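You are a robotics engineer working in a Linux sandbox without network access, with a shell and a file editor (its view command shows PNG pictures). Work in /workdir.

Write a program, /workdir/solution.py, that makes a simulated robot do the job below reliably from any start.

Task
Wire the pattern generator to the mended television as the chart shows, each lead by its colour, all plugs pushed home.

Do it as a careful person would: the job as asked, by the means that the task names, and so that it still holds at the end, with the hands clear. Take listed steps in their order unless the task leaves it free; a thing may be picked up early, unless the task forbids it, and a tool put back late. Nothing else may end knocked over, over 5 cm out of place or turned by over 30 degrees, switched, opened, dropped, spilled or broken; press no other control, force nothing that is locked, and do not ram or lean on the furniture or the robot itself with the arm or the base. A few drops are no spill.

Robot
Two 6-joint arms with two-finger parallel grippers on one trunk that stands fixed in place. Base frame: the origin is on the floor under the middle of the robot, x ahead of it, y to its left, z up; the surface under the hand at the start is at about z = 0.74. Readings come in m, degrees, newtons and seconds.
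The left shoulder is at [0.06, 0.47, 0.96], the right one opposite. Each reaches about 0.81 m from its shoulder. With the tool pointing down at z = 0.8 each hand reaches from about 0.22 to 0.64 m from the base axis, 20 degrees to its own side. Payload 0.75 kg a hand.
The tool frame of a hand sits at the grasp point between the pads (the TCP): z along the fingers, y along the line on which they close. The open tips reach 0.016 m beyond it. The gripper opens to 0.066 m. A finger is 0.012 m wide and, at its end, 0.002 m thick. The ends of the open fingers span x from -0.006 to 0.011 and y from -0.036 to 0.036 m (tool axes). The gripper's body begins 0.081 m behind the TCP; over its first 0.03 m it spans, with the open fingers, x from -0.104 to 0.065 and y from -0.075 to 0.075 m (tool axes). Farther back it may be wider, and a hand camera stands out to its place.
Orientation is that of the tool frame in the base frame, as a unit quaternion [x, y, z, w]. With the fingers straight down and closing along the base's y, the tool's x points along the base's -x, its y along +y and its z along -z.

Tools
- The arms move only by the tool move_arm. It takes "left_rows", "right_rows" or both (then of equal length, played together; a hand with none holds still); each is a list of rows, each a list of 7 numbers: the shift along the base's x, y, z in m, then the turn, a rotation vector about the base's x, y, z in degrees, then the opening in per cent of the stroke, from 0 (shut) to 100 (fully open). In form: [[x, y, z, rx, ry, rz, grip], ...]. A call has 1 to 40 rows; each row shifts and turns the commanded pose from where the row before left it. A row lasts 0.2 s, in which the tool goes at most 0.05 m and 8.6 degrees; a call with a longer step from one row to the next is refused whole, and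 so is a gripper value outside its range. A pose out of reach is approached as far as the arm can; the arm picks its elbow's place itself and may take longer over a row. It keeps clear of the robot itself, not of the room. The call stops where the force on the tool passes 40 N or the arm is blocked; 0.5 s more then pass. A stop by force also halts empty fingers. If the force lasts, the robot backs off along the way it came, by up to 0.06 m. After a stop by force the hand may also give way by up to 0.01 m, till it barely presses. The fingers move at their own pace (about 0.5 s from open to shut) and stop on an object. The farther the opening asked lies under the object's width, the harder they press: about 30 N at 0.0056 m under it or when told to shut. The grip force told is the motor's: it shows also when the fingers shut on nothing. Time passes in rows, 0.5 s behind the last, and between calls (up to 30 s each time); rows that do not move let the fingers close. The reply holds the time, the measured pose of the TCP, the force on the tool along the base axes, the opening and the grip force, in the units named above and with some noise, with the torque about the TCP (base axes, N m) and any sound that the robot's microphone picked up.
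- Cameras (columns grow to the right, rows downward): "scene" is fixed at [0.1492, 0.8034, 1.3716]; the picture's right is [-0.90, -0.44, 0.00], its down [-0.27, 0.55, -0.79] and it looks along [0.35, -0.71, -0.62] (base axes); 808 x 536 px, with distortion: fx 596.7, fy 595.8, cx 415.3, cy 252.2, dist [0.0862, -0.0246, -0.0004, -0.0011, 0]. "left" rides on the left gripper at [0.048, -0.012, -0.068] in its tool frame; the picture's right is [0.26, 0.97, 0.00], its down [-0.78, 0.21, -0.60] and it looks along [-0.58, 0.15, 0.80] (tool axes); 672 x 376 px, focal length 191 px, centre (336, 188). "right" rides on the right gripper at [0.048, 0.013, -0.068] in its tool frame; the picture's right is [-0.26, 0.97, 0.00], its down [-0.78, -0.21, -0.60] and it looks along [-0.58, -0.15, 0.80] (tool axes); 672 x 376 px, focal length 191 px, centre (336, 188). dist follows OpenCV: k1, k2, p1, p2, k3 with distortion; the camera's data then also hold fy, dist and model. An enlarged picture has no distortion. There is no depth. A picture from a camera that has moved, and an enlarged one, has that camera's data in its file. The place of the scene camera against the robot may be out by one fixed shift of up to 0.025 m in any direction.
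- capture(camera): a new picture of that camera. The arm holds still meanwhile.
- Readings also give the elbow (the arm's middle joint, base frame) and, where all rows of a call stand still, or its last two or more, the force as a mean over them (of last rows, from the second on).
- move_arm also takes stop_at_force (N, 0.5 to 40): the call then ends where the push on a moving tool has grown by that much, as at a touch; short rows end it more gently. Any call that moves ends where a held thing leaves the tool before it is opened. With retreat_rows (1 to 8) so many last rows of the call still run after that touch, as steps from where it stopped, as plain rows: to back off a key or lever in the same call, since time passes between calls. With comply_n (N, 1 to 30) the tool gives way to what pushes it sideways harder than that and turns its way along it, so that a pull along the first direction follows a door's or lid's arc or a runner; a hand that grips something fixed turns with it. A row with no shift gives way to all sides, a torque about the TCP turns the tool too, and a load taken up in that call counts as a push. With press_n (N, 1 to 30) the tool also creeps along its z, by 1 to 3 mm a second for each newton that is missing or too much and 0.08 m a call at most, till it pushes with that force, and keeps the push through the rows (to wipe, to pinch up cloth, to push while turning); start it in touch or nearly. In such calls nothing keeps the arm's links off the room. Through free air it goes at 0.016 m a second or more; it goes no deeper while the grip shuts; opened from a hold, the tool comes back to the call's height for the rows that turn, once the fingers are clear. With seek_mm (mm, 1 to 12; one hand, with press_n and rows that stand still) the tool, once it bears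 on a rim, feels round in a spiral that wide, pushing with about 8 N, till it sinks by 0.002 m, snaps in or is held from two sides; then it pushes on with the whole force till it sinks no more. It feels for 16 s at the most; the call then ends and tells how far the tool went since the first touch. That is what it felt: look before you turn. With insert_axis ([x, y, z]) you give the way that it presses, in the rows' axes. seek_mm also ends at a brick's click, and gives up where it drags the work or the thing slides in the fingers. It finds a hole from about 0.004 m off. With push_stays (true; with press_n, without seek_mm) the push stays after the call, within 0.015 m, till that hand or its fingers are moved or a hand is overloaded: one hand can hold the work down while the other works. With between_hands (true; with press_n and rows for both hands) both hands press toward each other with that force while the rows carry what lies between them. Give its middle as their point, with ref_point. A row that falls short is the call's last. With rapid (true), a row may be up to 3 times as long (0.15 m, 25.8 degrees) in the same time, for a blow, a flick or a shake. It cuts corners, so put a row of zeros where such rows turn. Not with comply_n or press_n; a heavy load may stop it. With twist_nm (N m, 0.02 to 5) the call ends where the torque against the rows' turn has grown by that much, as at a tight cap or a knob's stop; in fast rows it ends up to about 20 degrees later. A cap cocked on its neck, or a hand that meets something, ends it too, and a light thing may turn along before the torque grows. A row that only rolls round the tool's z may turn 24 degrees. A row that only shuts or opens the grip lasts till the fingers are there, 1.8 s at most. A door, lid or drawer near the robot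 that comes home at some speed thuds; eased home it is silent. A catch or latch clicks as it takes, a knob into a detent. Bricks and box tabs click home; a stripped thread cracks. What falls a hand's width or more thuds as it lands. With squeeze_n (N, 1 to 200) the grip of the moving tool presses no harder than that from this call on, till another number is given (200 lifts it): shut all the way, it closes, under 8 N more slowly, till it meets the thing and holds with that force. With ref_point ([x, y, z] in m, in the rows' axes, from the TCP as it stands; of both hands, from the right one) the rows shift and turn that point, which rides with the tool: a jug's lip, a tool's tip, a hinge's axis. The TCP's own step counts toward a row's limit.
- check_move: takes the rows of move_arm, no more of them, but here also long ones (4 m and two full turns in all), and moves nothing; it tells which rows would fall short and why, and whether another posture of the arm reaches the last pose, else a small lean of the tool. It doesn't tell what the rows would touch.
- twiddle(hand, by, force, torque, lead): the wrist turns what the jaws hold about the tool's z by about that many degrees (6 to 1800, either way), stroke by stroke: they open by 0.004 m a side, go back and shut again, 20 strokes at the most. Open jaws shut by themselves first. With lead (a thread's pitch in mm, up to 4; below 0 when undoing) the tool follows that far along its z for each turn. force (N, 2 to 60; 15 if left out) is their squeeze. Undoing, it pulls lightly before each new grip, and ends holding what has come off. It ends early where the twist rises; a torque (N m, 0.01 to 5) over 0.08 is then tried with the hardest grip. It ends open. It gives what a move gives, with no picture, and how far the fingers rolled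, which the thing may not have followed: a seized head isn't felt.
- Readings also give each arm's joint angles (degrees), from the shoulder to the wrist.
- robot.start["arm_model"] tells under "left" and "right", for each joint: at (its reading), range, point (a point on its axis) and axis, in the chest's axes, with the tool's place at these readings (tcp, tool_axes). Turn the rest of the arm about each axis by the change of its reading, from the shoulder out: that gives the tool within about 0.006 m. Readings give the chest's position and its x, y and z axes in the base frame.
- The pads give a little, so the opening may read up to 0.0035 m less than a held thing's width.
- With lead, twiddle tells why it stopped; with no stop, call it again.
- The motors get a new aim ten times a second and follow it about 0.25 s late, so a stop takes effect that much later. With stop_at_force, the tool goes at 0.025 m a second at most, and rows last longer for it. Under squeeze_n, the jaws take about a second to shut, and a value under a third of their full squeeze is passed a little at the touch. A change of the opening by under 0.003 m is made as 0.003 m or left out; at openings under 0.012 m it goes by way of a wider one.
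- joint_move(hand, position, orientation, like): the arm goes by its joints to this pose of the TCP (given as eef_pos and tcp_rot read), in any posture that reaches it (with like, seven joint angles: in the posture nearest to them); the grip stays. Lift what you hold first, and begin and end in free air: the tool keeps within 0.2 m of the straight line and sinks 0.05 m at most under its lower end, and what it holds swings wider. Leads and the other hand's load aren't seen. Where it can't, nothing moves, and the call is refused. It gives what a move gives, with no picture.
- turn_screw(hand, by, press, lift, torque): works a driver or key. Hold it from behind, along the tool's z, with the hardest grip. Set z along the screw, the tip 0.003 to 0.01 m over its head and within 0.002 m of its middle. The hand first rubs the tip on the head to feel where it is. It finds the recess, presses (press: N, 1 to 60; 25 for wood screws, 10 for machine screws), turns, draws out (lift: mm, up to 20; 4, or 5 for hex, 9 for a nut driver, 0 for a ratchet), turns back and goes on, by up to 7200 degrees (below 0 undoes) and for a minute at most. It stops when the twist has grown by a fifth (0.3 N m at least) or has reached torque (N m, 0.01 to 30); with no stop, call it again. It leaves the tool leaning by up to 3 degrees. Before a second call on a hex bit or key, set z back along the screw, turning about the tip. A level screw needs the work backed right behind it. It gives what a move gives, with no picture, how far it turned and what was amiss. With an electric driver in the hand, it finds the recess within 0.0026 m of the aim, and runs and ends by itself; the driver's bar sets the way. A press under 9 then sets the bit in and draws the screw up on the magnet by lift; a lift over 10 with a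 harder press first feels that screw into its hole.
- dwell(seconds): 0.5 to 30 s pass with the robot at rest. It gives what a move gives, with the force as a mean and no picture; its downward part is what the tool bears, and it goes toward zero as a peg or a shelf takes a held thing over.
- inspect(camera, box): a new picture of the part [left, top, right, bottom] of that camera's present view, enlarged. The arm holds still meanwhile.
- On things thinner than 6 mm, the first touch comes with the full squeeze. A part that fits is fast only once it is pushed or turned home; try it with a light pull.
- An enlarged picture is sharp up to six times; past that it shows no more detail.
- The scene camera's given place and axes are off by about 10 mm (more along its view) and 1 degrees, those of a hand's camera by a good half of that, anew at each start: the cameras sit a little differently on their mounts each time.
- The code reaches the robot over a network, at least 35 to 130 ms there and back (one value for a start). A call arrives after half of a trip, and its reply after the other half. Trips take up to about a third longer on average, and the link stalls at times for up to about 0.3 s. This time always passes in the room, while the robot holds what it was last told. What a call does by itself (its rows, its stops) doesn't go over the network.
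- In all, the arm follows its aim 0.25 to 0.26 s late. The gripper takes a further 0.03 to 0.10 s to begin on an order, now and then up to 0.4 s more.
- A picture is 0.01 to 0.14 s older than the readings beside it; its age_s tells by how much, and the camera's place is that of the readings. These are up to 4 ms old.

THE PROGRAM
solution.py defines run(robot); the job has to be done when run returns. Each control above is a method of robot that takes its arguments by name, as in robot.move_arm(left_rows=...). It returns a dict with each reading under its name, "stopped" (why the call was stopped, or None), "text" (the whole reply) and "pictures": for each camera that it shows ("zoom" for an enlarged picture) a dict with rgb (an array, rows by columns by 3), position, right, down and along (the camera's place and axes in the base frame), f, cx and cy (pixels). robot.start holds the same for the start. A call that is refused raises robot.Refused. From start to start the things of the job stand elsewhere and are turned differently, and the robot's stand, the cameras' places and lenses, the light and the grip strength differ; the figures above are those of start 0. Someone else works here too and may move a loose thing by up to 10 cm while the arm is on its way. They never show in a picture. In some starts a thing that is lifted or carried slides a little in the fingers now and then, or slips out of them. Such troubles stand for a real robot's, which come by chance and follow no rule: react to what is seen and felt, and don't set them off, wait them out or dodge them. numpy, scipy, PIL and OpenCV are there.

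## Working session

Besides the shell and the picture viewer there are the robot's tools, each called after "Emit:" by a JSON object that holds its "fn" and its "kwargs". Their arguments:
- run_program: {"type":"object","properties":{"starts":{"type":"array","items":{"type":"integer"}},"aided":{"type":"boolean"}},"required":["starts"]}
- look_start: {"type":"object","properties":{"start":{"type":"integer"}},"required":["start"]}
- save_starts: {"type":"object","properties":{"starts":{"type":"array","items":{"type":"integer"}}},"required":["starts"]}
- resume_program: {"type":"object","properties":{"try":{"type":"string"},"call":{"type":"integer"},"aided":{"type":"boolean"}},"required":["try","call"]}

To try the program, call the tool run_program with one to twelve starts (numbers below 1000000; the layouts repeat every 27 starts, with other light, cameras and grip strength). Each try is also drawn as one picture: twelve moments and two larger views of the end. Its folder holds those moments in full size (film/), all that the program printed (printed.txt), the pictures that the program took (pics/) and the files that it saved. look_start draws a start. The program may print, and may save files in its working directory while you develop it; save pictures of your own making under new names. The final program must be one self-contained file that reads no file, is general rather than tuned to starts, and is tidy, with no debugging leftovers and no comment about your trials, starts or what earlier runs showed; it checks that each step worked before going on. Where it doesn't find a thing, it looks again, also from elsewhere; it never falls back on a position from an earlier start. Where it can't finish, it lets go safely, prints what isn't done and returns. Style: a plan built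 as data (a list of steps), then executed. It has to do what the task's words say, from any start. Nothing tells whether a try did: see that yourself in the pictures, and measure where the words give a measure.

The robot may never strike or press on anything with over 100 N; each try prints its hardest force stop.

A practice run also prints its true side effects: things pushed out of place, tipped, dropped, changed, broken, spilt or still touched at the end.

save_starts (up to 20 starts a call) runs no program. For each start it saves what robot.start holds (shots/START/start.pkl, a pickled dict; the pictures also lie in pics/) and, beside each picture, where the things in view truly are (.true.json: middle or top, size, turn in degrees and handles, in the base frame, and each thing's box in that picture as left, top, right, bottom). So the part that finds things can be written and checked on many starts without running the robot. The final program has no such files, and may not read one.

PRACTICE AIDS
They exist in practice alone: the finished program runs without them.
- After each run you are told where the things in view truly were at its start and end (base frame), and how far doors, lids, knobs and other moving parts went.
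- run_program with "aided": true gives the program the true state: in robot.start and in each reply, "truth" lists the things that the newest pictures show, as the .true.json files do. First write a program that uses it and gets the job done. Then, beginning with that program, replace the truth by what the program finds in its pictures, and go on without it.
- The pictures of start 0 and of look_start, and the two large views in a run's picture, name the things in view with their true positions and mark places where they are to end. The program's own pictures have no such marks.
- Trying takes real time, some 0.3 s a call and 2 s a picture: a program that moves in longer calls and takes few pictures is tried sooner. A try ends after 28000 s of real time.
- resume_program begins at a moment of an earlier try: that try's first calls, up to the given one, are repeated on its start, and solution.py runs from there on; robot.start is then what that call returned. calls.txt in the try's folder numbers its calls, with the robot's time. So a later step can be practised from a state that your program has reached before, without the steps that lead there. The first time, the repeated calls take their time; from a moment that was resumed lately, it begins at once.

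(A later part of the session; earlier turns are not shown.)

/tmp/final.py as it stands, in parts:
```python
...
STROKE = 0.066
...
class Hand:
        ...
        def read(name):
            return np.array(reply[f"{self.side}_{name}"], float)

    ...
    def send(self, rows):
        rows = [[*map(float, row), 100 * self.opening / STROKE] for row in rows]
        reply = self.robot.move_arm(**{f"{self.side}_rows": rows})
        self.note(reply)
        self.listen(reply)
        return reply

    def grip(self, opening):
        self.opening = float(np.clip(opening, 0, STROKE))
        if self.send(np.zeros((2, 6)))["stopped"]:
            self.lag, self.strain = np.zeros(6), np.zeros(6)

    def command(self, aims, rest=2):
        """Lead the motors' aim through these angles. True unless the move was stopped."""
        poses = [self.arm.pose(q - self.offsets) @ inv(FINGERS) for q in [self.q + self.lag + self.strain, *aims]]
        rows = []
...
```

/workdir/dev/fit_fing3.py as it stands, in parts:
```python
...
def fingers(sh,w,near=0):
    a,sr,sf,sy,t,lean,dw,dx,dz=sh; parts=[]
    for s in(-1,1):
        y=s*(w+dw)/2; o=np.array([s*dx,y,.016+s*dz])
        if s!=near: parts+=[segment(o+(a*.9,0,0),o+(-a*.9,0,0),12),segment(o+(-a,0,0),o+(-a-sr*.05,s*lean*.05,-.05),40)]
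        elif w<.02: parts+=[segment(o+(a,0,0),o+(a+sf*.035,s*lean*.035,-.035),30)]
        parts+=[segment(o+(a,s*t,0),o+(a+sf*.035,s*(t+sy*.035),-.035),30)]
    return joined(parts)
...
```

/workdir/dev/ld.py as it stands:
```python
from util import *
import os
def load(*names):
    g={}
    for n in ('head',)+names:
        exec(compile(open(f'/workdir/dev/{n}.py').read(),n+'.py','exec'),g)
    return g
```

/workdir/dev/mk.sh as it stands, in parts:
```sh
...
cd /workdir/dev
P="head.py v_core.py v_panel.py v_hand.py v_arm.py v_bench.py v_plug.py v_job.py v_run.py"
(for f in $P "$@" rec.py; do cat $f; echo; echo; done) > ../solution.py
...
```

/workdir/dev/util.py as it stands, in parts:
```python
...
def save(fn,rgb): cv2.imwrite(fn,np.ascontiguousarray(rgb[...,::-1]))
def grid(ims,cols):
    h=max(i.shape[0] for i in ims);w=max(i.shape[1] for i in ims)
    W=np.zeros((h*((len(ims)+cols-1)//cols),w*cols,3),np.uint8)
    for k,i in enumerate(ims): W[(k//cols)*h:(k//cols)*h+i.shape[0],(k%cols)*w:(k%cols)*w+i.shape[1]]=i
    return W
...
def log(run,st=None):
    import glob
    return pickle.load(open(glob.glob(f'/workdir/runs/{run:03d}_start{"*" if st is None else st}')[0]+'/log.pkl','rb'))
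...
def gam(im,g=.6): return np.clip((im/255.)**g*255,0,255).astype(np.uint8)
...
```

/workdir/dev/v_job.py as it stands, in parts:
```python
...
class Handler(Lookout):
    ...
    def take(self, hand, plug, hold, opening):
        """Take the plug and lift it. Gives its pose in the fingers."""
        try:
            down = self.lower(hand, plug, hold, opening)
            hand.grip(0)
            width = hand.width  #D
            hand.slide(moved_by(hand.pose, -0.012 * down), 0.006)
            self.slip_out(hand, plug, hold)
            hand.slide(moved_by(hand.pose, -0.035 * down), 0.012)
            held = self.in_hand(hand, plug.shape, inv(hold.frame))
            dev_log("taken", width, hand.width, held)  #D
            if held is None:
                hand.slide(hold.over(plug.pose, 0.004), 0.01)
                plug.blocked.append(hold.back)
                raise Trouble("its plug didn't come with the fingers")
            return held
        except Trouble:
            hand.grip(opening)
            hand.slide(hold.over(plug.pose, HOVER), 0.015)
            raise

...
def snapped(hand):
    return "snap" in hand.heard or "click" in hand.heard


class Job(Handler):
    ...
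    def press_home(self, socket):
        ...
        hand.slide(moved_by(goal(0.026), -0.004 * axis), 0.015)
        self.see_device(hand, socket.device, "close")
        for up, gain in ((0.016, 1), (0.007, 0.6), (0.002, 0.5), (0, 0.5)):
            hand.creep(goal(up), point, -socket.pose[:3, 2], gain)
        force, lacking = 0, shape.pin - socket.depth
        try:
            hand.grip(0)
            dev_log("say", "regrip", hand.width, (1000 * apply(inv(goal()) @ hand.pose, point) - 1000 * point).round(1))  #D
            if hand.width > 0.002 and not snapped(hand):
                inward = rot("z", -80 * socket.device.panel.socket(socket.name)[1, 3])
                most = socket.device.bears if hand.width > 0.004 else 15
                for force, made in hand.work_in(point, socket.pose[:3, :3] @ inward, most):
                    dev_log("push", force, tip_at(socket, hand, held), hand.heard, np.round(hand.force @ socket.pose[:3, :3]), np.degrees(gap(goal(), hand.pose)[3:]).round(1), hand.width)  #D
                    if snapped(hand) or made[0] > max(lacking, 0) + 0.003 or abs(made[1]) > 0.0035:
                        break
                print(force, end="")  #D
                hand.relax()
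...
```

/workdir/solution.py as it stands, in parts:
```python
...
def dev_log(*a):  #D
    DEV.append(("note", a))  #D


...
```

View /tmp/o.png

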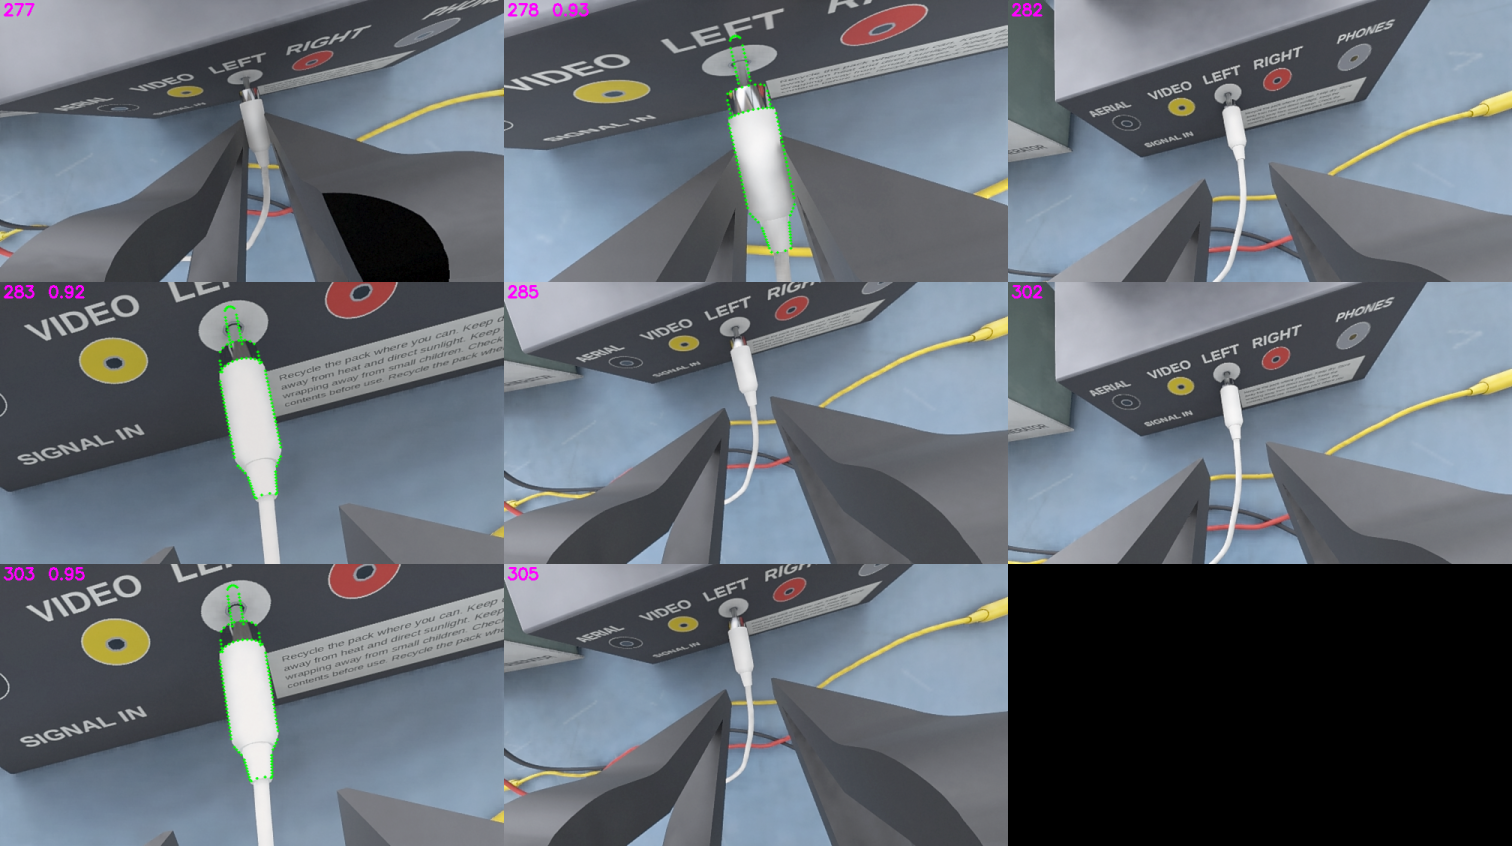

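```bash
cd /workdir/dev && python tr.py 41 73 711 760 plugfit match adv | cut -c1-150; python - <<'E'
from util import *
import glob,re,collections
# all regrips: width, stop, outcome
rows=[]
for d in sorted(glob.glob('/workdir/runs/04[01]_*'))+sorted(glob.glob('/workdir/runs/038_*')):
    run,st=map(int,re.findall(r'(\d+)_start(\d+)',d)[0]); cur=None
    for k,v in log(run,st):
        if k=='call': n=v[0]; stop=v[3]['stopped']
        elif k=='note':
            if v[0]=='hold': who=v[1].split()[1][0]+v[1].split()[-1][0]+v[2][0]
            if v[0]=='say' and v[1]=='regrip': cur=[run,st,n,who,v[2],bool(stop),0,0,False]; rows.append(cur)
            if v[0]=='push' and len(v)>6 and cur: cur[6]=v[1]; cur[7]+=1; cur[8]='snap' in v[3]
print(len(rows),collections.Counter(r[6] for r in rows if r[8]))
for r in rows:
    if not r[8] or r[4]<.0045 or r[5] or r[6]>=19: print(r)
E
```

```text
713 !! check 0.83 [5.3 0.3 0. ] 1.2 False
720 !! regrip 0.0053 [-1.1  0.5 -0.2]
721 push 5 [4.2 -0.9 -0.3] ('', array([-2.,  4., -3.]), array([-0.4, -0.1,  0.7]), 0.0053)
722 push 9 [4.4 -1.1 0.0] ('', array([-12.,  -7.,  -4.]), array([-0.6, -0.1,  0.8]), 0.0053)
723 push 13 [4.9 1.1 3.2] ('', array([-13.,  -2.,  -1.]), array([-0.1, -0.1,  0.7]), 0.0053)
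724 push 13 [5.2 0.1 -0.9] ('', array([-13.,  -6.,  -2.]), array([-0. , -0.1,  0.5]), 0.0053)
725 push 15 [6.7 -1.3 0.3] ('', array([-11.,  -3.,  -1.]), array([-0.2, -0.3,  0.3]), 0.0053)
726 STOP None snap
726 push 15 [8.6 -1.0 -0.1] ('snap', array([-9.,  6., -2.]), array([ 0.1, -0.4,  0.1]), 0.0055)
732 !! check 0.87 [8.6 0.1 0. ] 1.2 True
736 !! check 0.97 [12.3  0.1  0. ] -0.1 True
739 !! check 0.97 [13.8  0.2  0. ] -0.3 True
742 !! check 0.93 [12.8  0.3  0. ] -2.6 True
746 !! check 0.87 [8.7 0.2 0. ] 1.3 True
749 !! check 0.97 [12.6  0.1  0. ] -0.6 True
752 !! check 0.94 [13.  0.  0.] -0.2 True
755 !! check 0.97 [13.6  0.2  0. ] -0.9 True
758 !! check 0.89 [ 7.7 -0.6  0. ] 2.5 True
260 Counter({13: 193, 15: 30, 17: 14, 9: 8, 19: 3, 5: 1, 21: 1})
[40, 49, 181, 'rgl', 0.0056, False, 21, 19, False]
[40, 52, 259, 'bgl', 0.0054, False, 21, 19, False]
[40, 54, 130, 'ytr', 0.0061, False, 19, 12, True]
[40, 54, 559, 'bgl', 0.0054, False, 5, 1, False]
[40, 54, 573, 'bgl', 0.0115, False, 15, 6, False]
[41, 58, 290, 'wtr', 0.0057, True, 15, 6, False]
[41, 62, 549, 'wgl', 0.0027, False, 15, 12, False]
[41, 73, 138, 'bgr', 0.0055, False, 21, 10, False]
[41, 73, 161, 'bgr', 0.0055, False, 21, 13, False]
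[41, 73, 187, 'bgr', 0.0053, False, 21, 14, False]
[41, 73, 263, 'ytr', 0.005, False, 19, 16, True]
[41, 75, 552, 'wgl', 0.0051, False, 21, 18, True]
[38, 33, 473, 'ygl', 0.0051, False, 15, 9, False]
[38, 41, 504, 'ygl', 0.0055, False, 19, 15, True]
```

```bash
cd /workdir/dev && python - <<'E'
def sub(fn,*pairs):
    s=open(fn).read()
    for a,b in pairs:
        assert s.count(a)==1,(fn,a,s.count(a))
        s=s.replace(a,b)
    open(fn,'w').write(s)
sub('v_arm.py',('''    def grip(self, opening):
        self.opening = float(np.clip(opening, 0, STROKE))
        if self.send(np.zeros((2, 6)))["stopped"]:
            self.lag, self.strain = np.zeros(6), np.zeros(6)
''','''    def grip(self, opening):
        """Open or shut the fingers. True unless the call was stopped."""
        self.opening = float(np.clip(opening, 0, STROKE))
        if self.send(np.zeros((2, 6)))["stopped"]:
            self.lag, self.strain = np.zeros(6), np.zeros(6)
            return False
        return True
'''))
sub('v_job.py',('''            hand.grip(0)
            dev_log("say", "regrip"''','''            shut = hand.grip(0)
            dev_log("say", "regrip"'''),("if hand.width > 0.002 and not snapped(hand):","if shut and hand.width > 0.002 and not snapped(hand):"))
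E
cat > ends.py <<'E'
# last close-ups of the eight sockets, from a try's own pictures folder
from util import *
import sys,glob
run=int(sys.argv[1]); rows=[]
for st in map(int,sys.argv[2:]):
    F=sorted(glob.glob(f'/workdir/runs/{run:03d}_start{st}/pics/*_zoom.png'),key=lambda f:int(f.split('/')[-1].split('_')[0]))[-16:][1::2]
    for f in F:
        im=gam(cv2.imread(f)[...,::-1],.8)[:,110:560]; im=cv2.resize(im,(192,160),interpolation=cv2.INTER_AREA)
        cv2.putText(im,str(st),(2,154),0,.5,(255,0,255),1); rows.append(im)
save('/tmp/o.png',grid(rows,8))
E
python ends.py 41 56 58 61 62 64 65; cp /tmp/o.png /tmp/o1.png; python ends.py 41 69 73 75 77 79 55; python final.py /workdir/solution.py
```

```text
2293 lines
```

View /tmp/o1.png

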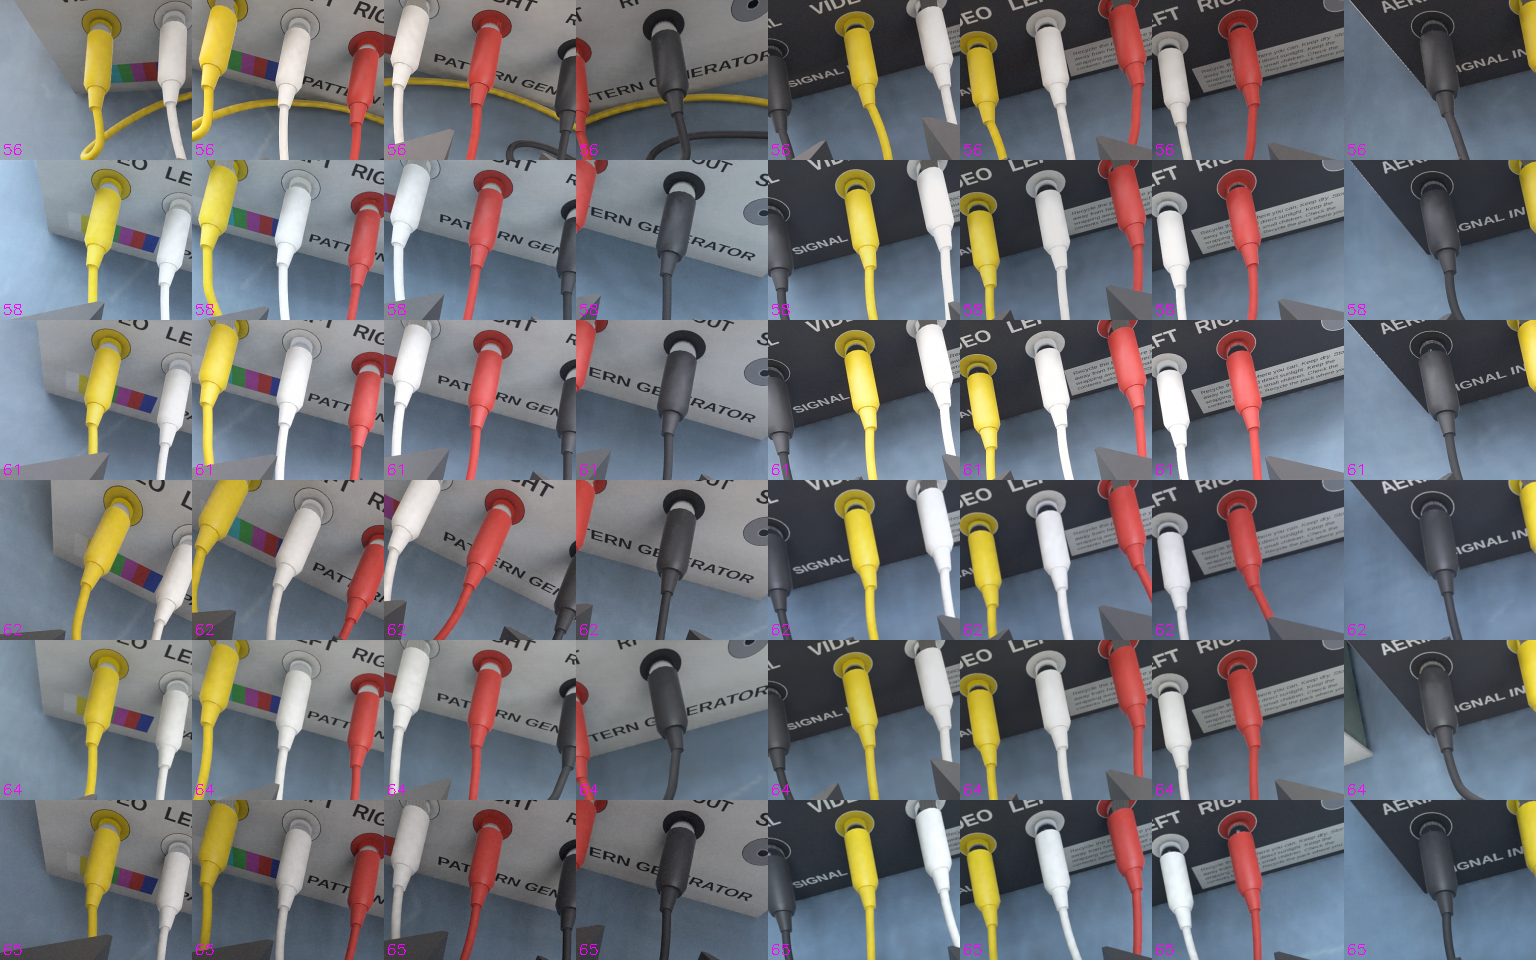

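View /tmp/o.png

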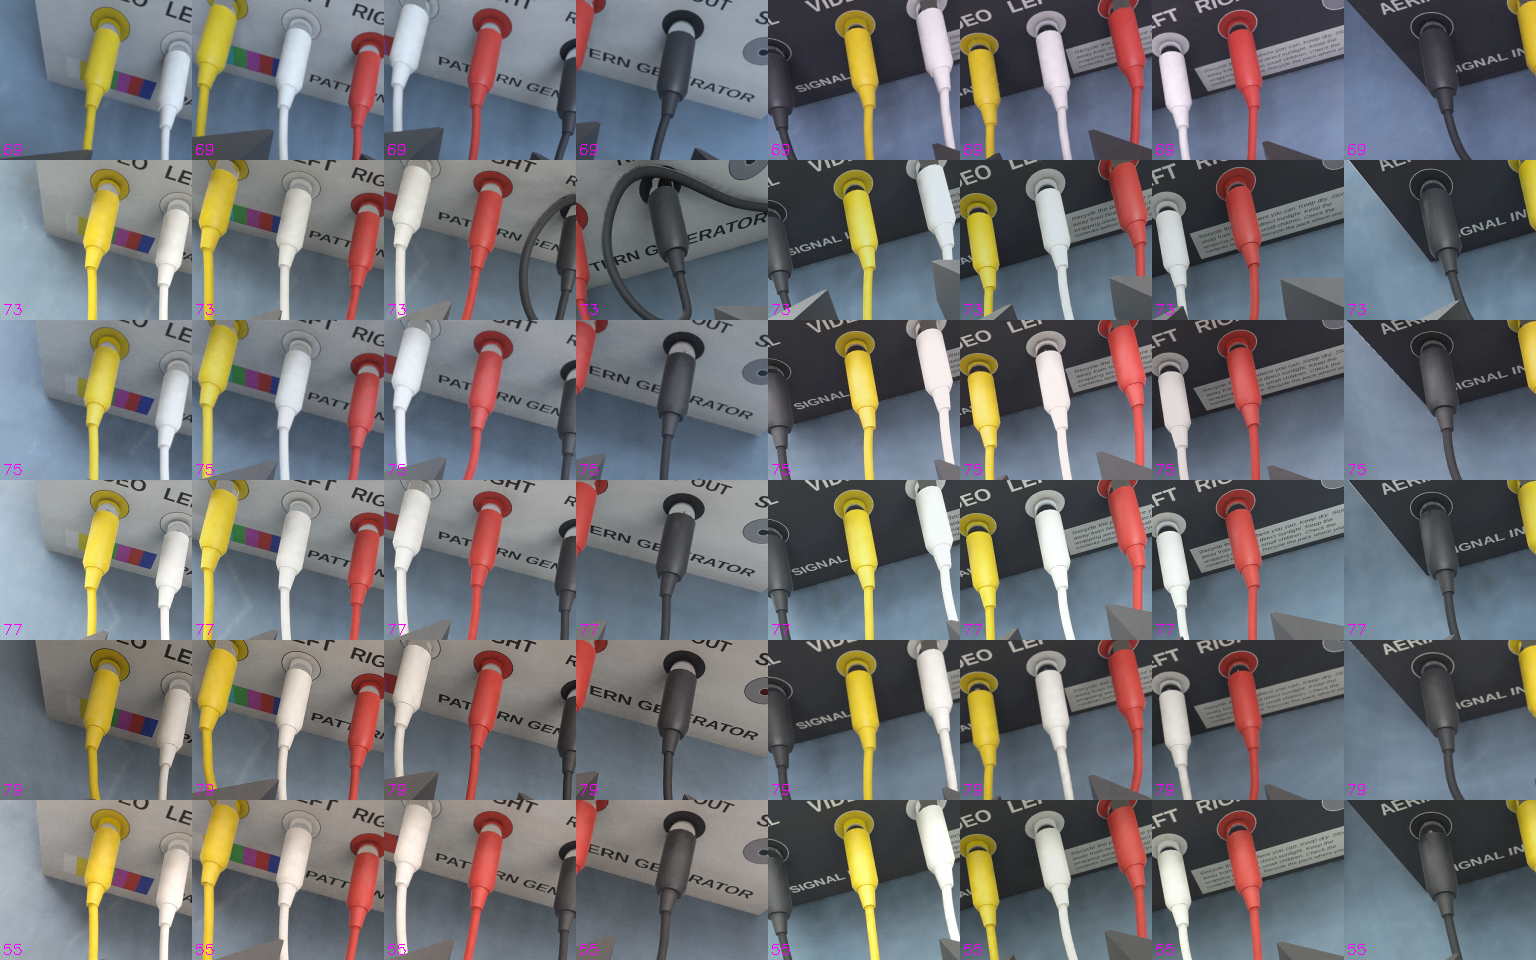

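Emit:
{"fn": "run_program", "kwargs": {"starts": [57,59,60,63,66,67,68,70,72,74,98,81]}}

```text
start 57: the program ran to its end; ended at 1110 s after 715 calls; force stops 0; side effects: none; picture: runs/042_start57/film.png
truly, at the start (base frame, m): yellow lead middle [0.376, 0.051, 0.742]; yellow plug middle [0.397, 0.34, 0.746], turned -178.0 degrees; yellow plug middle [0.369, -0.239, 0.746], turned -4.0 degrees; white lead middle [0.292, -0.026, 0.742]; white plug middle [0.292, 0.265, 0.746], turned 0.0 degrees; white plug middle [0.294, -0.317, 0.746], turned -2.0 degrees; red lead middle [0.445, -0.082, 0.743]; red plug middle [0.414, 0.205, 0.746], turned -172.0 degrees; red plug middle [0.482, -0.369, 0.746], turned 1.0 degrees; black lead middle [0.394, 0.102, 0.746]; black plug middle [0.331, 0.384, 0.747], turned -166.0 degrees; black plug middle [0.471, -0.177, 0.747], turned 9.0 degrees; mended television middle [0.65, -0.169, 0.862], turned -94.0 degrees; pattern generator middle [0.553, 0.136, 0.788], turned -78.0 degrees
truly, at the end (base frame, m): yellow lead middle [0.355, 0.034, 0.763]; yellow plug middle [0.45, 0.191, 0.795], turned -78.0 degrees; yellow plug middle [0.502, -0.12, 0.795], turned 124.0 degrees; white lead middle [0.344, -0.011, 0.762]; white plug middle [0.456, 0.157, 0.795], turned -76.0 degrees; white plug middle [0.499, -0.155, 0.795], turned -93.0 degrees; red lead middle [0.359, -0.053, 0.762]; red plug middle [0.463, 0.122, 0.795], turned -23.0 degrees; red plug middle [0.497, -0.19, 0.795], turned -95.0 degrees; black lead middle [0.353, 0.033, 0.765]; black plug middle [0.471, 0.079, 0.795], turned 106.0 degrees; black plug middle [0.503, -0.075, 0.794], turned 90.0 degrees; blue fuse pack middle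 [0.322, -0.69, 0.751], turned -84.0 degrees; green battery pack middle [0.452, -0.69, 0.749], turned -95.0 degrees; brown flat box lid flap middle [0.402, -0.784, 0.741], turned to 0.0 degrees (shut 90.0, open 0.0)
truly, parts that move: brown flat box lid flap turns from 90 (shut) to 0 (open) degrees: 0 at the start, 0 to 0 on the way, 0 at the end
All eight plugs are home, as the chart shows.

start 59: the program ran to its end; ended at 1056 s after 713 calls; force stops 0; side effects: none; picture: runs/042_start59/film.png
truly, at the start (base frame, m): yellow lead middle [0.406, -0.059, 0.742]; yellow plug middle [0.436, 0.23, 0.746], turned -9.0 degrees; yellow plug middle [0.364, -0.345, 0.746], turned 176.0 degrees; white lead middle [0.23, 0.088, 0.742]; white plug middle [0.232, 0.379, 0.746], turned -1.0 degrees; white plug middle [0.229, -0.203, 0.746], turned -3.0 degrees; red lead middle [0.382, 0.083, 0.743]; red plug middle [0.343, 0.369, 0.746], turned 9.0 degrees; red plug middle [0.426, -0.201, 0.746], turned -167.0 degrees; black lead middle [0.315, -0.014, 0.742]; black plug middle [0.315, 0.274, 0.747], turned -1.0 degrees; black plug middle [0.317, -0.303, 0.747], turned 0.0 degrees; mended television middle [0.621, -0.097, 0.862], turned -86.0 degrees; pattern generator middle [0.579, 0.189, 0.788], turned -79.0 degrees
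truly, at the end (base frame, m): yellow lead middle [0.352, 0.057, 0.761]; yellow plug middle [0.476, 0.246, 0.795], turned 100.0 degrees; yellow plug middle [0.468, -0.069, 0.795], turned 117.0 degrees; white lead middle [0.345, 0.032, 0.764]; white plug middle [0.483, 0.211, 0.795], turned -80.0 degrees; white plug middle [0.471, -0.103, 0.795], turned -87.0 degrees; red lead middle [0.353, 0.018, 0.761]; red plug middle [0.49, 0.177, 0.795], turned -76.0 degrees; red plug middle [0.472, -0.138, 0.795], turned 96.0 degrees; black lead middle [0.342, 0.05, 0.762]; black plug middle [0.496, 0.133, 0.794], turned 55.0 degrees; black plug middle [0.462, -0.024, 0.794], turned -89.0 degrees; blue fuse pack middle [0.322, -0.64, 0.751], turned -84.0 degrees; green battery pack middle [0.452, -0.64, 0.749], turned -95.0 degrees; brown flat box lid flap middle [0.402, -0.734, 0.741], turned to 0.0 degrees (shut 90.0, open 0.0); pattern generator middle [0.579, 0.189, 0.788], turned -79.0 degrees
truly, parts that move: brown flat box lid flap turns from 90 (shut) to 0 (open) degrees: 0 at the start, 0 to 0 on the way, 0 at the end; brown flat box left lid wing turns from 90 (shut) to 0 (open) degrees: 0 at the start, 0 to 0 on the way, 0 at the end
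All eight plugs are home, as the chart shows.

start 60: the program ran to its end; ended at 1305 s after 822 calls; force stops 0; side effects: none; picture: runs/042_start60/film.png
truly, at the start (base frame, m): yellow lead middle [0.445, -0.03, 0.742]; yellow plug middle [0.393, 0.257, 0.746], turned 8.0 degrees; yellow plug middle [0.499, -0.315, 0.746], turned 8.0 degrees; white lead middle [0.34, -0.173, 0.742]; white plug middle [0.291, 0.114, 0.746], turned 9.0 degrees; white plug middle [0.39, -0.459, 0.746], turned 8.0 degrees; red lead middle [0.475, -0.105, 0.743]; red plug middle [0.49, 0.186, 0.746], turned 178.0 degrees; red plug middle [0.463, -0.395, 0.746], turned -3.0 degrees; black lead middle [0.412, -0.208, 0.742]; black plug middle [0.391, 0.08, 0.747], turned 3.0 degrees; black plug middle [0.435, -0.495, 0.747], turned 4.0 degrees; pattern generator middle [0.609, 0.036, 0.788], turned -83.0 degrees
truly, at the end (base frame, m): yellow lead middle [0.412, -0.045, 0.761]; yellow plug middle [0.51, 0.099, 0.795], turned -82.0 degrees; yellow plug middle [0.542, -0.228, 0.795], turned 82.0 degrees; white lead middle [0.392, -0.107, 0.764]; white plug middle [0.515, 0.064, 0.795], turned 79.0 degrees; white plug middle [0.535, -0.263, 0.795], turned 96.0 degrees; red lead middle [0.4, -0.127, 0.779]; red plug middle [0.518, 0.029, 0.795], turned 94.0 degrees; red plug middle [0.531, -0.298, 0.795], turned -100.0 degrees; black lead middle [0.453, -0.122, 0.763]; black plug middle [0.522, -0.015, 0.795], turned 95.0 degrees; black plug middle [0.545, -0.183, 0.794], turned 81.0 degrees; blue fuse pack middle [0.372, -0.79, 0.751], turned -84.0 degrees; green battery pack middle [0.502, -0.79, 0.749], turned -95.0 degrees
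truly, parts that move: brown flat box lid flap turns from 90 (shut) to 0 (open) degrees: 0 at the start, 0 to 0 on the way, 0 at the end
All eight plugs are home, as the chart shows.

start 63: the program ran to its end; ended at 1193 s after 717 calls; force stops 0; side effects: none; picture: runs/042_start63/film.png
truly, at the start (base frame, m): yellow lead middle [0.411, -0.009, 0.742]; yellow plug middle [0.428, 0.282, 0.746], turned -4.0 degrees; yellow plug middle [0.397, -0.299, 0.746], turned -6.0 degrees; white lead middle [0.302, 0.057, 0.742]; white plug middle [0.286, 0.348, 0.746], turned 3.0 degrees; white plug middle [0.32, -0.233, 0.746], turned 1.0 degrees; red lead middle [0.465, -0.01, 0.742]; red plug middle [0.487, 0.28, 0.746], turned 178.0 degrees; red plug middle [0.445, -0.3, 0.746], turned 177.0 degrees; black lead middle [0.353, -0.034, 0.742]; black plug middle [0.348, 0.255, 0.747], turned 0.0 degrees; black plug middle [0.36, -0.323, 0.747], turned 1.0 degrees; pattern generator middle [0.603, 0.07, 0.788], turned -82.0 degrees
truly, at the end (base frame, m): yellow lead middle [0.385, -0.025, 0.762]; yellow plug middle [0.504, 0.131, 0.795], turned -81.0 degrees; yellow plug middle [0.529, -0.17, 0.795], turned -107.0 degrees; white lead middle [0.377, -0.06, 0.763]; white plug middle [0.508, 0.096, 0.794], turned -77.0 degrees; white plug middle [0.522, -0.204, 0.795], turned -118.0 degrees; red lead middle [0.387, -0.077, 0.76]; red plug middle [0.512, 0.062, 0.795], turned -81.0 degrees; red plug middle [0.516, -0.239, 0.795], turned 82.0 degrees; black lead middle [0.386, -0.05, 0.763]; black plug middle [0.517, 0.018, 0.795], turned -44.0 degrees; black plug middle [0.534, -0.125, 0.794], turned 86.0 degrees; blue fuse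 pack middle [0.372, -0.74, 0.751], turned -84.0 degrees; green battery pack middle [0.502, -0.74, 0.749], turned -95.0 degrees; brown flat box lid flap middle [0.452, -0.834, 0.741], turned to 0.0 degrees (shut 90.0, open 0.0)
truly, parts that move: brown flat box lid flap turns from 90 (shut) to 0 (open) degrees: 0 at the start, 0 to 0 on the way, 0 at the end
All eight plugs are home, as the chart shows.

start 66: the program ran to its end; ended at 1170 s after 708 calls; force stops 0; side effects: none; picture: runs/042_start66/film.png
truly, at the start (base frame, m): yellow lead middle [0.462, -0.145, 0.742]; yellow plug middle [0.5, 0.139, 0.746], turned -21.0 degrees; yellow plug middle [0.467, -0.436, 0.746], turned -6.0 degrees; white lead middle [0.319, -0.05, 0.742]; white plug middle [0.361, 0.238, 0.746], turned -9.0 degrees; white plug middle [0.278, -0.338, 0.746], turned 177.0 degrees; red lead middle [0.406, -0.027, 0.742]; red plug middle [0.476, 0.255, 0.746], turned 168.0 degrees; red plug middle [0.338, -0.31, 0.746], turned 167.0 degrees; black lead middle [0.296, 0.031, 0.742]; black plug middle [0.321, 0.318, 0.747], turned -5.0 degrees; black plug middle [0.275, -0.257, 0.747], turned -1.0 degrees; pattern generator middle [0.619, 0.093, 0.788], turned -86.0 degrees; mended television middle [0.63, -0.234, 0.862], turned -101.0 degrees
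truly, at the end (base frame, m): yellow lead middle [0.382, 0.0, 0.76]; yellow plug middle [0.523, 0.162, 0.795], turned 93.0 degrees; yellow plug middle [0.489, -0.165, 0.795], turned -103.0 degrees; white lead middle [0.374, -0.031, 0.762]; white plug middle [0.525, 0.127, 0.795], turned -85.0 degrees; white plug middle [0.484, -0.2, 0.795], turned -102.0 degrees; red lead middle [0.38, -0.046, 0.761]; red plug middle [0.529, 0.092, 0.795], turned -27.0 degrees; red plug middle [0.476, -0.234, 0.795], turned -102.0 degrees; black lead middle [0.369, -0.023, 0.764]; black plug middle [0.529, 0.047, 0.794], turned 87.0 degrees; black plug middle [0.496, -0.121, 0.795], turned 82.0 degrees; blue fuse pack middle [0.322, -0.74, 0.751], turned -84.0 degrees; green battery pack middle [0.452, -0.74, 0.749], turned -95.0 degrees; brown flat box lid flap middle [0.402, -0.834, 0.741], turned to 0.0 degrees (shut 90.0, open 0.0)
truly, parts that move: brown flat box lid flap turns from 90 (shut) to 0 (open) degrees: 0 at the start, 0 to 0 on the way, 0 at the end
All eight plugs are home, as the chart shows.

start 67: the program ran to its end; ended at 1049 s after 662 calls; force stops 0; side effects: none; picture: runs/042_start67/film.png
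truly, at the start (base frame, m): yellow lead middle [0.434, -0.017, 0.744]; yellow plug middle [0.401, 0.266, 0.746], turned 0.0 degrees; yellow plug middle [0.422, -0.3, 0.746], turned -12.0 degrees; white lead middle [0.442, -0.205, 0.742]; white plug middle [0.49, 0.082, 0.746], turned -10.0 degrees; white plug middle [0.395, -0.492, 0.746], turned -12.0 degrees; red lead middle [0.415, 0.004, 0.742]; red plug middle [0.447, 0.293, 0.746], turned 176.0 degrees; red plug middle [0.382, -0.285, 0.746], turned 176.0 degrees; black lead middle [0.363, -0.108, 0.742]; black plug middle [0.36, 0.181, 0.747], turned 0.0 degrees; black plug middle [0.368, -0.396, 0.747], turned 0.0 degrees; pattern generator middle [0.608, 0.096, 0.788], turned -97.0 degrees
truly, at the end (base frame, m): yellow lead middle [0.395, 0.011, 0.764]; yellow plug middle [0.527, 0.182, 0.795], turned -97.0 degrees; yellow plug middle [0.507, -0.151, 0.795], turned -91.0 degrees; white lead middle [0.397, -0.032, 0.762]; white plug middle [0.522, 0.147, 0.795], turned -95.0 degrees; red lead middle [0.39, -0.04, 0.761]; red plug middle [0.519, 0.112, 0.795], turned 82.0 degrees; black lead middle [0.367, -0.012, 0.761]; black plug middle [0.511, 0.068, 0.794], turned -46.0 degrees; black plug middle [0.506, -0.106, 0.795], turned -91.0 degrees; blue fuse pack middle [0.372, -0.74, 0.751], turned -84.0 degrees; green battery pack middle [0.502, -0.74, 0.749], turned -95.0 degrees; brown flat box lid flap middle [0.452, -0.834, 0.741], turned to 0.0 degrees (shut 90.0, open 0.0)
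truly, parts that move: brown flat box lid flap turns from 90 (shut) to 0 (open) degrees: 0 at the start, 0 to 0 on the way, 0 at the end
All eight plugs are home, as the chart shows.

start 68: the program ran to its end; ended at 1164 s after 674 calls; force stops 0; side effects: none; picture: runs/042_start68/film.png
truly, at the start (base frame, m): yellow lead middle [0.323, 0.065, 0.742]; yellow plug middle [0.367, 0.35, 0.746], turned -178.0 degrees; yellow plug middle [0.297, -0.222, 0.746], turned -6.0 degrees; white lead middle [0.302, -0.034, 0.745]; white plug middle [0.319, 0.253, 0.746], turned 0.0 degrees; white plug middle [0.245, -0.316, 0.746], turned 170.0 degrees; red lead middle [0.434, 0.026, 0.742]; red plug middle [0.481, 0.313, 0.746], turned 173.0 degrees; red plug middle [0.388, -0.261, 0.746], turned 172.0 degrees; black lead middle [0.36, -0.109, 0.744]; black plug middle [0.314, 0.175, 0.748], turned -2.0 degrees; black plug middle [0.388, -0.397, 0.747], turned -175.0 degrees; pattern generator middle [0.624, 0.117, 0.788], turned -87.0 degrees; wiring chart middle [0.752, 0.211, 0.88], turned -90.0 degrees; mended television middle [0.635, -0.189, 0.862], turned -101.0 degrees
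truly, at the end (base frame, m): yellow lead middle [0.379, 0.047, 0.761]; yellow plug middle [0.529, 0.187, 0.795], turned -85.0 degrees; yellow plug middle [0.494, -0.122, 0.795], turned -103.0 degrees; white lead middle [0.376, 0.002, 0.766]; white plug middle [0.531, 0.151, 0.795], turned -85.0 degrees; white plug middle [0.487, -0.156, 0.796], turned -97.0 degrees; red lead middle [0.39, -0.012, 0.76]; red plug middle [0.533, 0.117, 0.795], turned -86.0 degrees; red plug middle [0.482, -0.191, 0.795], turned 120.0 degrees; black lead middle [0.399, -0.057, 0.767]; black plug middle [0.534, 0.071, 0.794], turned -82.0 degrees; black plug middle [0.501, -0.078, 0.795], turned -100.0 degrees; green battery pack middle [0.452, -0.69, 0.749], turned -95.0 degrees; brown flat box lid flap middle [0.402, -0.784, 0.741], turned to 0.0 degrees (shut 90.0, open 0.0)
truly, parts that move: brown flat box lid flap turns from 90 (shut) to 0 (open) degrees: 0 at the start, 0 to 0 on the way, 0 at the end; brown flat box left lid wing turns from 90 (shut) to 0 (open) degrees: 0 at the start, 0 to 0 on the way, 0 at the end
All eight plugs are home, as the chart shows.

start 70: the program ran to its end; ended at 1246 s after 712 calls; force stops 0; side effects: none; picture: runs/042_start70/film.png
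truly, at the start (base frame, m): yellow lead middle [0.383, -0.024, 0.744]; yellow plug middle [0.382, 0.265, 0.746], turned -179.0 degrees; yellow plug middle [0.388, -0.311, 0.746], turned 1.0 degrees; white lead middle [0.257, -0.059, 0.742]; white plug middle [0.272, 0.231, 0.746], turned -3.0 degrees; white plug middle [0.245, -0.35, 0.746], turned -5.0 degrees; red lead middle [0.367, 0.086, 0.743]; red plug middle [0.36, 0.371, 0.746], turned -1.0 degrees; red plug middle [0.385, -0.196, 0.746], turned -161.0 degrees; black lead middle [0.317, -0.059, 0.742]; black plug middle [0.328, 0.229, 0.747], turned -3.0 degrees; black plug middle [0.308, -0.348, 0.747], turned -3.0 degrees; pattern generator middle [0.596, 0.096, 0.788], turned -93.0 degrees; mended television middle [0.622, -0.203, 0.862], turned -103.0 degrees; wiring chart middle [0.741, 0.206, 0.88], turned -94.0 degrees
truly, at the end (base frame, m): yellow lead middle [0.372, 0.013, 0.761]; yellow plug middle [0.51, 0.172, 0.795], turned -91.0 degrees; yellow plug middle [0.483, -0.129, 0.795], turned 79.0 degrees; white lead middle [0.359, -0.012, 0.765]; white plug middle [0.51, 0.137, 0.795], turned -91.0 degrees; white plug middle [0.475, -0.163, 0.795], turned -104.0 degrees; red lead middle [0.359, -0.01, 0.761]; red plug middle [0.507, 0.102, 0.795], turned -91.0 degrees; red plug middle [0.469, -0.197, 0.795], turned 83.0 degrees; black lead middle [0.356, 0.011, 0.761]; black plug middle [0.504, 0.058, 0.794], turned 83.0 degrees; black plug middle [0.491, -0.085, 0.794], turned -163.0 degrees; blue fuse pack middle [0.322, -0.69, 0.751], turned -84.0 degrees; green battery pack middle [0.452, -0.69, 0.749], turned -95.0 degrees; brown flat box lid flap middle [0.402, -0.784, 0.741],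 turned to 0.0 degrees (shut 90.0, open 0.0); brown flat box left lid wing middle [0.287, -0.882, 0.741], turned to 0.0 degrees (shut 90.0, open 0.0)
truly, parts that move: brown flat box lid flap turns from 90 (shut) to 0 (open) degrees: 0 at the start, 0 to 0 on the way, 0 at the end; brown flat box left lid wing turns from 90 (shut) to 0 (open) degrees: 0 at the start, 0 to 0 on the way, 0 at the end
All eight plugs are home, as the chart shows.

start 72: the program ran to its end; ended at 1454 s after 910 calls; force stops 0; side effects: none; picture: runs/042_start72/film.png
truly, at the start (base frame, m): yellow lead middle [0.421, -0.072, 0.745]; yellow plug middle [0.429, 0.216, 0.746], turned 173.0 degrees; yellow plug middle [0.412, -0.359, 0.746], turned -19.0 degrees; white lead middle [0.307, 0.074, 0.742]; white plug middle [0.322, 0.365, 0.746], turned -3.0 degrees; white plug middle [0.293, -0.217, 0.746], turned -5.0 degrees; red lead middle [0.416, 0.049, 0.745]; red plug middle [0.427, 0.336, 0.746], turned 0.0 degrees; red plug middle [0.487, -0.22, 0.746], turned -146.0 degrees; black lead middle [0.415, -0.112, 0.742]; black plug middle [0.37, 0.172, 0.747], turned 8.0 degrees; black plug middle [0.462, -0.396, 0.747], turned 8.0 degrees; pattern generator middle [0.625, 0.154, 0.788], turned -66.0 degrees; mended television middle [0.65, -0.169, 0.862], turned -91.0 degrees
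truly, at the end (base frame, m): yellow lead middle [0.39, -0.017, 0.761]; yellow plug middle [0.511, 0.186, 0.795], turned -64.0 degrees; yellow plug middle [0.499, -0.127, 0.795], turned -92.0 degrees; white lead middle [0.38, -0.015, 0.764]; white plug middle [0.526, 0.154, 0.795], turned 92.0 degrees; white plug middle [0.499, -0.162, 0.795], turned 92.0 degrees; red lead middle [0.396, -0.029, 0.761]; red plug middle [0.54, 0.122, 0.795], turned -65.0 degrees; red plug middle [0.498, -0.196, 0.795], turned -93.0 degrees; black lead middle [0.404, -0.058, 0.766]; black plug middle [0.557, 0.08, 0.794], turned -59.0 degrees; black plug middle [0.498, -0.082, 0.795], turned -91.0 degrees
truly, parts that move: brown flat box lid flap turns from 90 (shut) to 0 (open) degrees: 0 at the start, 0 to 0 on the way, 0 at the end
Could not connect the black lead in RF OUT of the generator: its plug doesn't go home.
Could not connect the black lead in RF OUT of the generator: its plug doesn't go home.
Could not connect the black lead in RF OUT of the generator: its plug has come out again.
All eight plugs are home, as the chart shows.

start 74: the program ran to its end; ended at 1096 s after 636 calls; force stops 0; side effects: none; picture: runs/042_start74/film.png
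truly, at the start (base frame, m): yellow lead middle [0.357, -0.023, 0.742]; yellow plug middle [0.357, 0.265, 0.746], turned -5.0 degrees; yellow plug middle [0.367, -0.314, 0.746], turned -3.0 degrees; white lead middle [0.305, -0.112, 0.744]; white plug middle [0.281, 0.172, 0.746], turned 4.0 degrees; white plug middle [0.302, -0.395, 0.746], turned -179.0 degrees; red lead middle [0.399, 0.068, 0.742]; red plug middle [0.386, 0.358, 0.746], turned -141.0 degrees; red plug middle [0.412, -0.223, 0.746], turned -176.0 degrees; black lead middle [0.32, -0.013, 0.742]; black plug middle [0.329, 0.273, 0.747], turned -4.0 degrees; black plug middle [0.317, -0.296, 0.747], turned 8.0 degrees; mended television middle [0.612, -0.187, 0.862], turned -95.0 degrees; pattern generator middle [0.561, 0.128, 0.788], turned -69.0 degrees
truly, at the end (base frame, m): yellow lead middle [0.338, -0.012, 0.763]; yellow plug middle [0.45, 0.167, 0.795], turned 105.0 degrees; yellow plug middle [0.465, -0.133, 0.795], turned -96.0 degrees; white lead middle [0.327, -0.037, 0.763]; white plug middle [0.462, 0.134, 0.795], turned -40.0 degrees; white plug middle [0.462, -0.168, 0.795], turned -96.0 degrees; red lead middle [0.345, -0.032, 0.761]; red plug middle [0.474, 0.102, 0.795], turned 109.0 degrees; red plug middle [0.459, -0.203, 0.795], turned 86.0 degrees; black lead middle [0.337, -0.021, 0.762]; black plug middle [0.488, 0.059, 0.794], turned -66.0 degrees; black plug middle [0.468, -0.088, 0.794], turned -99.0 degrees; blue fuse pack middle [0.322, -0.69, 0.751], turned -84.0 degrees; green battery pack middle [0.452, -0.69, 0.749], turned -95.0 degrees; brown flat box lid flap middle [0.402, -0.784, 0.741], turned to 0.0 degrees (shut 90.0, open 0.0); brown flat box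 left lid wing middle [0.287, -0.882, 0.741], turned to 0.0 degrees (shut 90.0, open 0.0)
truly, parts that move: brown flat box lid flap turns from 90 (shut) to 0 (open) degrees: 0 at the start, 0 to 0 on the way, 0 at the end; brown flat box left lid wing turns from 90 (shut) to 0 (open) degrees: 0 at the start, 0 to 0 on the way, 0 at the end; brown flat box lid turns from 90 (shut) to 0 (open) degrees: 0 at the start, 0 to 0 on the way, 0 at the end
All eight plugs are home, as the chart shows.

start 98: the program ran to its end; ended at 1297 s after 863 calls; force stops 0; side effects: none; picture: runs/042_start98/film.png
truly, at the start (base frame, m): yellow lead middle [0.446, -0.22, 0.743]; yellow plug middle [0.476, 0.062, 0.746], turned -14.0 degrees; yellow plug middle [0.44, -0.505, 0.746], turned -2.0 degrees; white lead middle [0.269, 0.013, 0.742]; white plug middle [0.308, 0.302, 0.746], turned -8.0 degrees; white plug middle [0.232, -0.275, 0.746], turned -10.0 degrees; red lead middle [0.458, -0.096, 0.744]; red plug middle [0.472, 0.188, 0.746], turned -9.0 degrees; red plug middle [0.449, -0.381, 0.746], turned -175.0 degrees; black lead middle [0.38, -0.157, 0.742]; black plug middle [0.385, 0.132, 0.747], turned -2.0 degrees; black plug middle [0.377, -0.446, 0.747], turned -1.0 degrees; mended television middle [0.659, -0.203, 0.862], turned -89.0 degrees; pattern generator middle [0.617, 0.097, 0.788], turned -86.0 degrees
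truly, at the end (base frame, m): yellow lead middle [0.416, -0.046, 0.764]; yellow plug middle [0.522, 0.165, 0.795], turned 93.0 degrees; yellow plug middle [0.507, -0.165, 0.795], turned 93.0 degrees; white lead middle [0.387, -0.04, 0.76]; white plug middle [0.524, 0.131, 0.795], turned -84.0 degrees; white plug middle [0.509, -0.2, 0.795], turned -91.0 degrees; red lead middle [0.425, -0.018, 0.765]; red plug middle [0.526, 0.096, 0.795], turned -85.0 degrees; red plug middle [0.509, -0.235, 0.795], turned -89.0 degrees; black lead middle [0.383, -0.064, 0.763]; black plug middle [0.527, 0.051, 0.795], turned -85.0 degrees; black plug middle [0.504, -0.12, 0.794], turned 96.0 degrees; blue fuse pack middle [0.322, -0.74, 0.751], turned -84.0 degrees; brown flat box lid flap middle [0.402, -0.834, 0.741], turned to 0.0 degrees (shut 90.0, open 0.0)
truly, parts that move: brown flat box lid flap turns from 90 (shut) to 0 (open) degrees: 0 at the start, 0 to 0 on the way, 0 at the end
Could not connect the black lead in RF OUT of the generator: its plug is no longer where it was seen.
Could not connect the red lead in RIGHT of the television: its plug is no longer where it was seen.
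Could not connect the red lead in RIGHT of the television: its plug hasn't gone into the socket.
All eight plugs are home, as the chart shows.

start 81: the program ran to its end; ended at 1300 s after 757 calls; force stops 0; side effects: none; picture: runs/042_start81/film.png
truly, at the start (base frame, m): yellow lead middle [0.325, 0.134, 0.743]; yellow plug middle [0.267, 0.413, 0.746], turned 5.0 degrees; yellow plug middle [0.372, -0.147, 0.746], turned 5.0 degrees; white lead middle [0.32, -0.074, 0.743]; white plug middle [0.279, 0.21, 0.746], turned -172.0 degrees; white plug middle [0.368, -0.359, 0.746], turned 7.0 degrees; red lead middle [0.414, 0.034, 0.742]; red plug middle [0.418, 0.325, 0.746], turned -179.0 degrees; red plug middle [0.413, -0.257, 0.746], turned -179.0 degrees; black lead middle [0.32, 0.067, 0.742]; black plug middle [0.336, 0.354, 0.747], turned -2.0 degrees; black plug middle [0.309, -0.219, 0.747], turned 0.0 degrees; pattern generator middle [0.581, 0.176, 0.788], turned -70.0 degrees; mended television middle [0.627, -0.111, 0.862], turned -91.0 degrees
truly, at the end (base frame, m): yellow lead middle [0.349, 0.089, 0.761]; yellow plug middle [0.472, 0.217, 0.795], turned -71.0 degrees; yellow plug middle [0.477, -0.069, 0.795], turned -95.0 degrees; white lead middle [0.359, -0.013, 0.764]; white plug middle [0.482, 0.183, 0.795], turned -68.0 degrees; white plug middle [0.476, -0.104, 0.795], turned -91.0 degrees; red lead middle [0.359, 0.014, 0.76]; red plug middle [0.494, 0.151, 0.795], turned -69.0 degrees; red plug middle [0.475, -0.139, 0.795], turned -93.0 degrees; black lead middle [0.351, 0.037, 0.764]; black plug middle [0.507, 0.108, 0.795], turned -69.0 degrees; black plug middle [0.475, -0.024, 0.794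], turned -115.0 degrees; blue fuse pack middle [0.322, -0.64, 0.751], turned -84.0 degrees; green battery pack middle [0.452, -0.64, 0.749], turned -95.0 degrees; brown flat box lid flap middle [0.402, -0.734, 0.741], turned to 0.0 degrees (shut 90.0, open 0.0)
truly, parts that move: brown flat box lid flap turns from 90 (shut) to 0 (open) degrees: 0 at the start, 0 to 0 on the way, 0 at the end; brown flat box left lid wing turns from 90 (shut) to 0 (open) degrees: 0 at the start, 0 to 0 on the way, 0 at the end
All eight plugs are home, as the chart shows.
```

```bash
cd /workdir/dev; python ends.py 42 57 59 60 63 66 67; cp /tmp/o.png /tmp/o1.png; python ends.py 42 68 70 72 74 98 81
```

```text
(no output)
```

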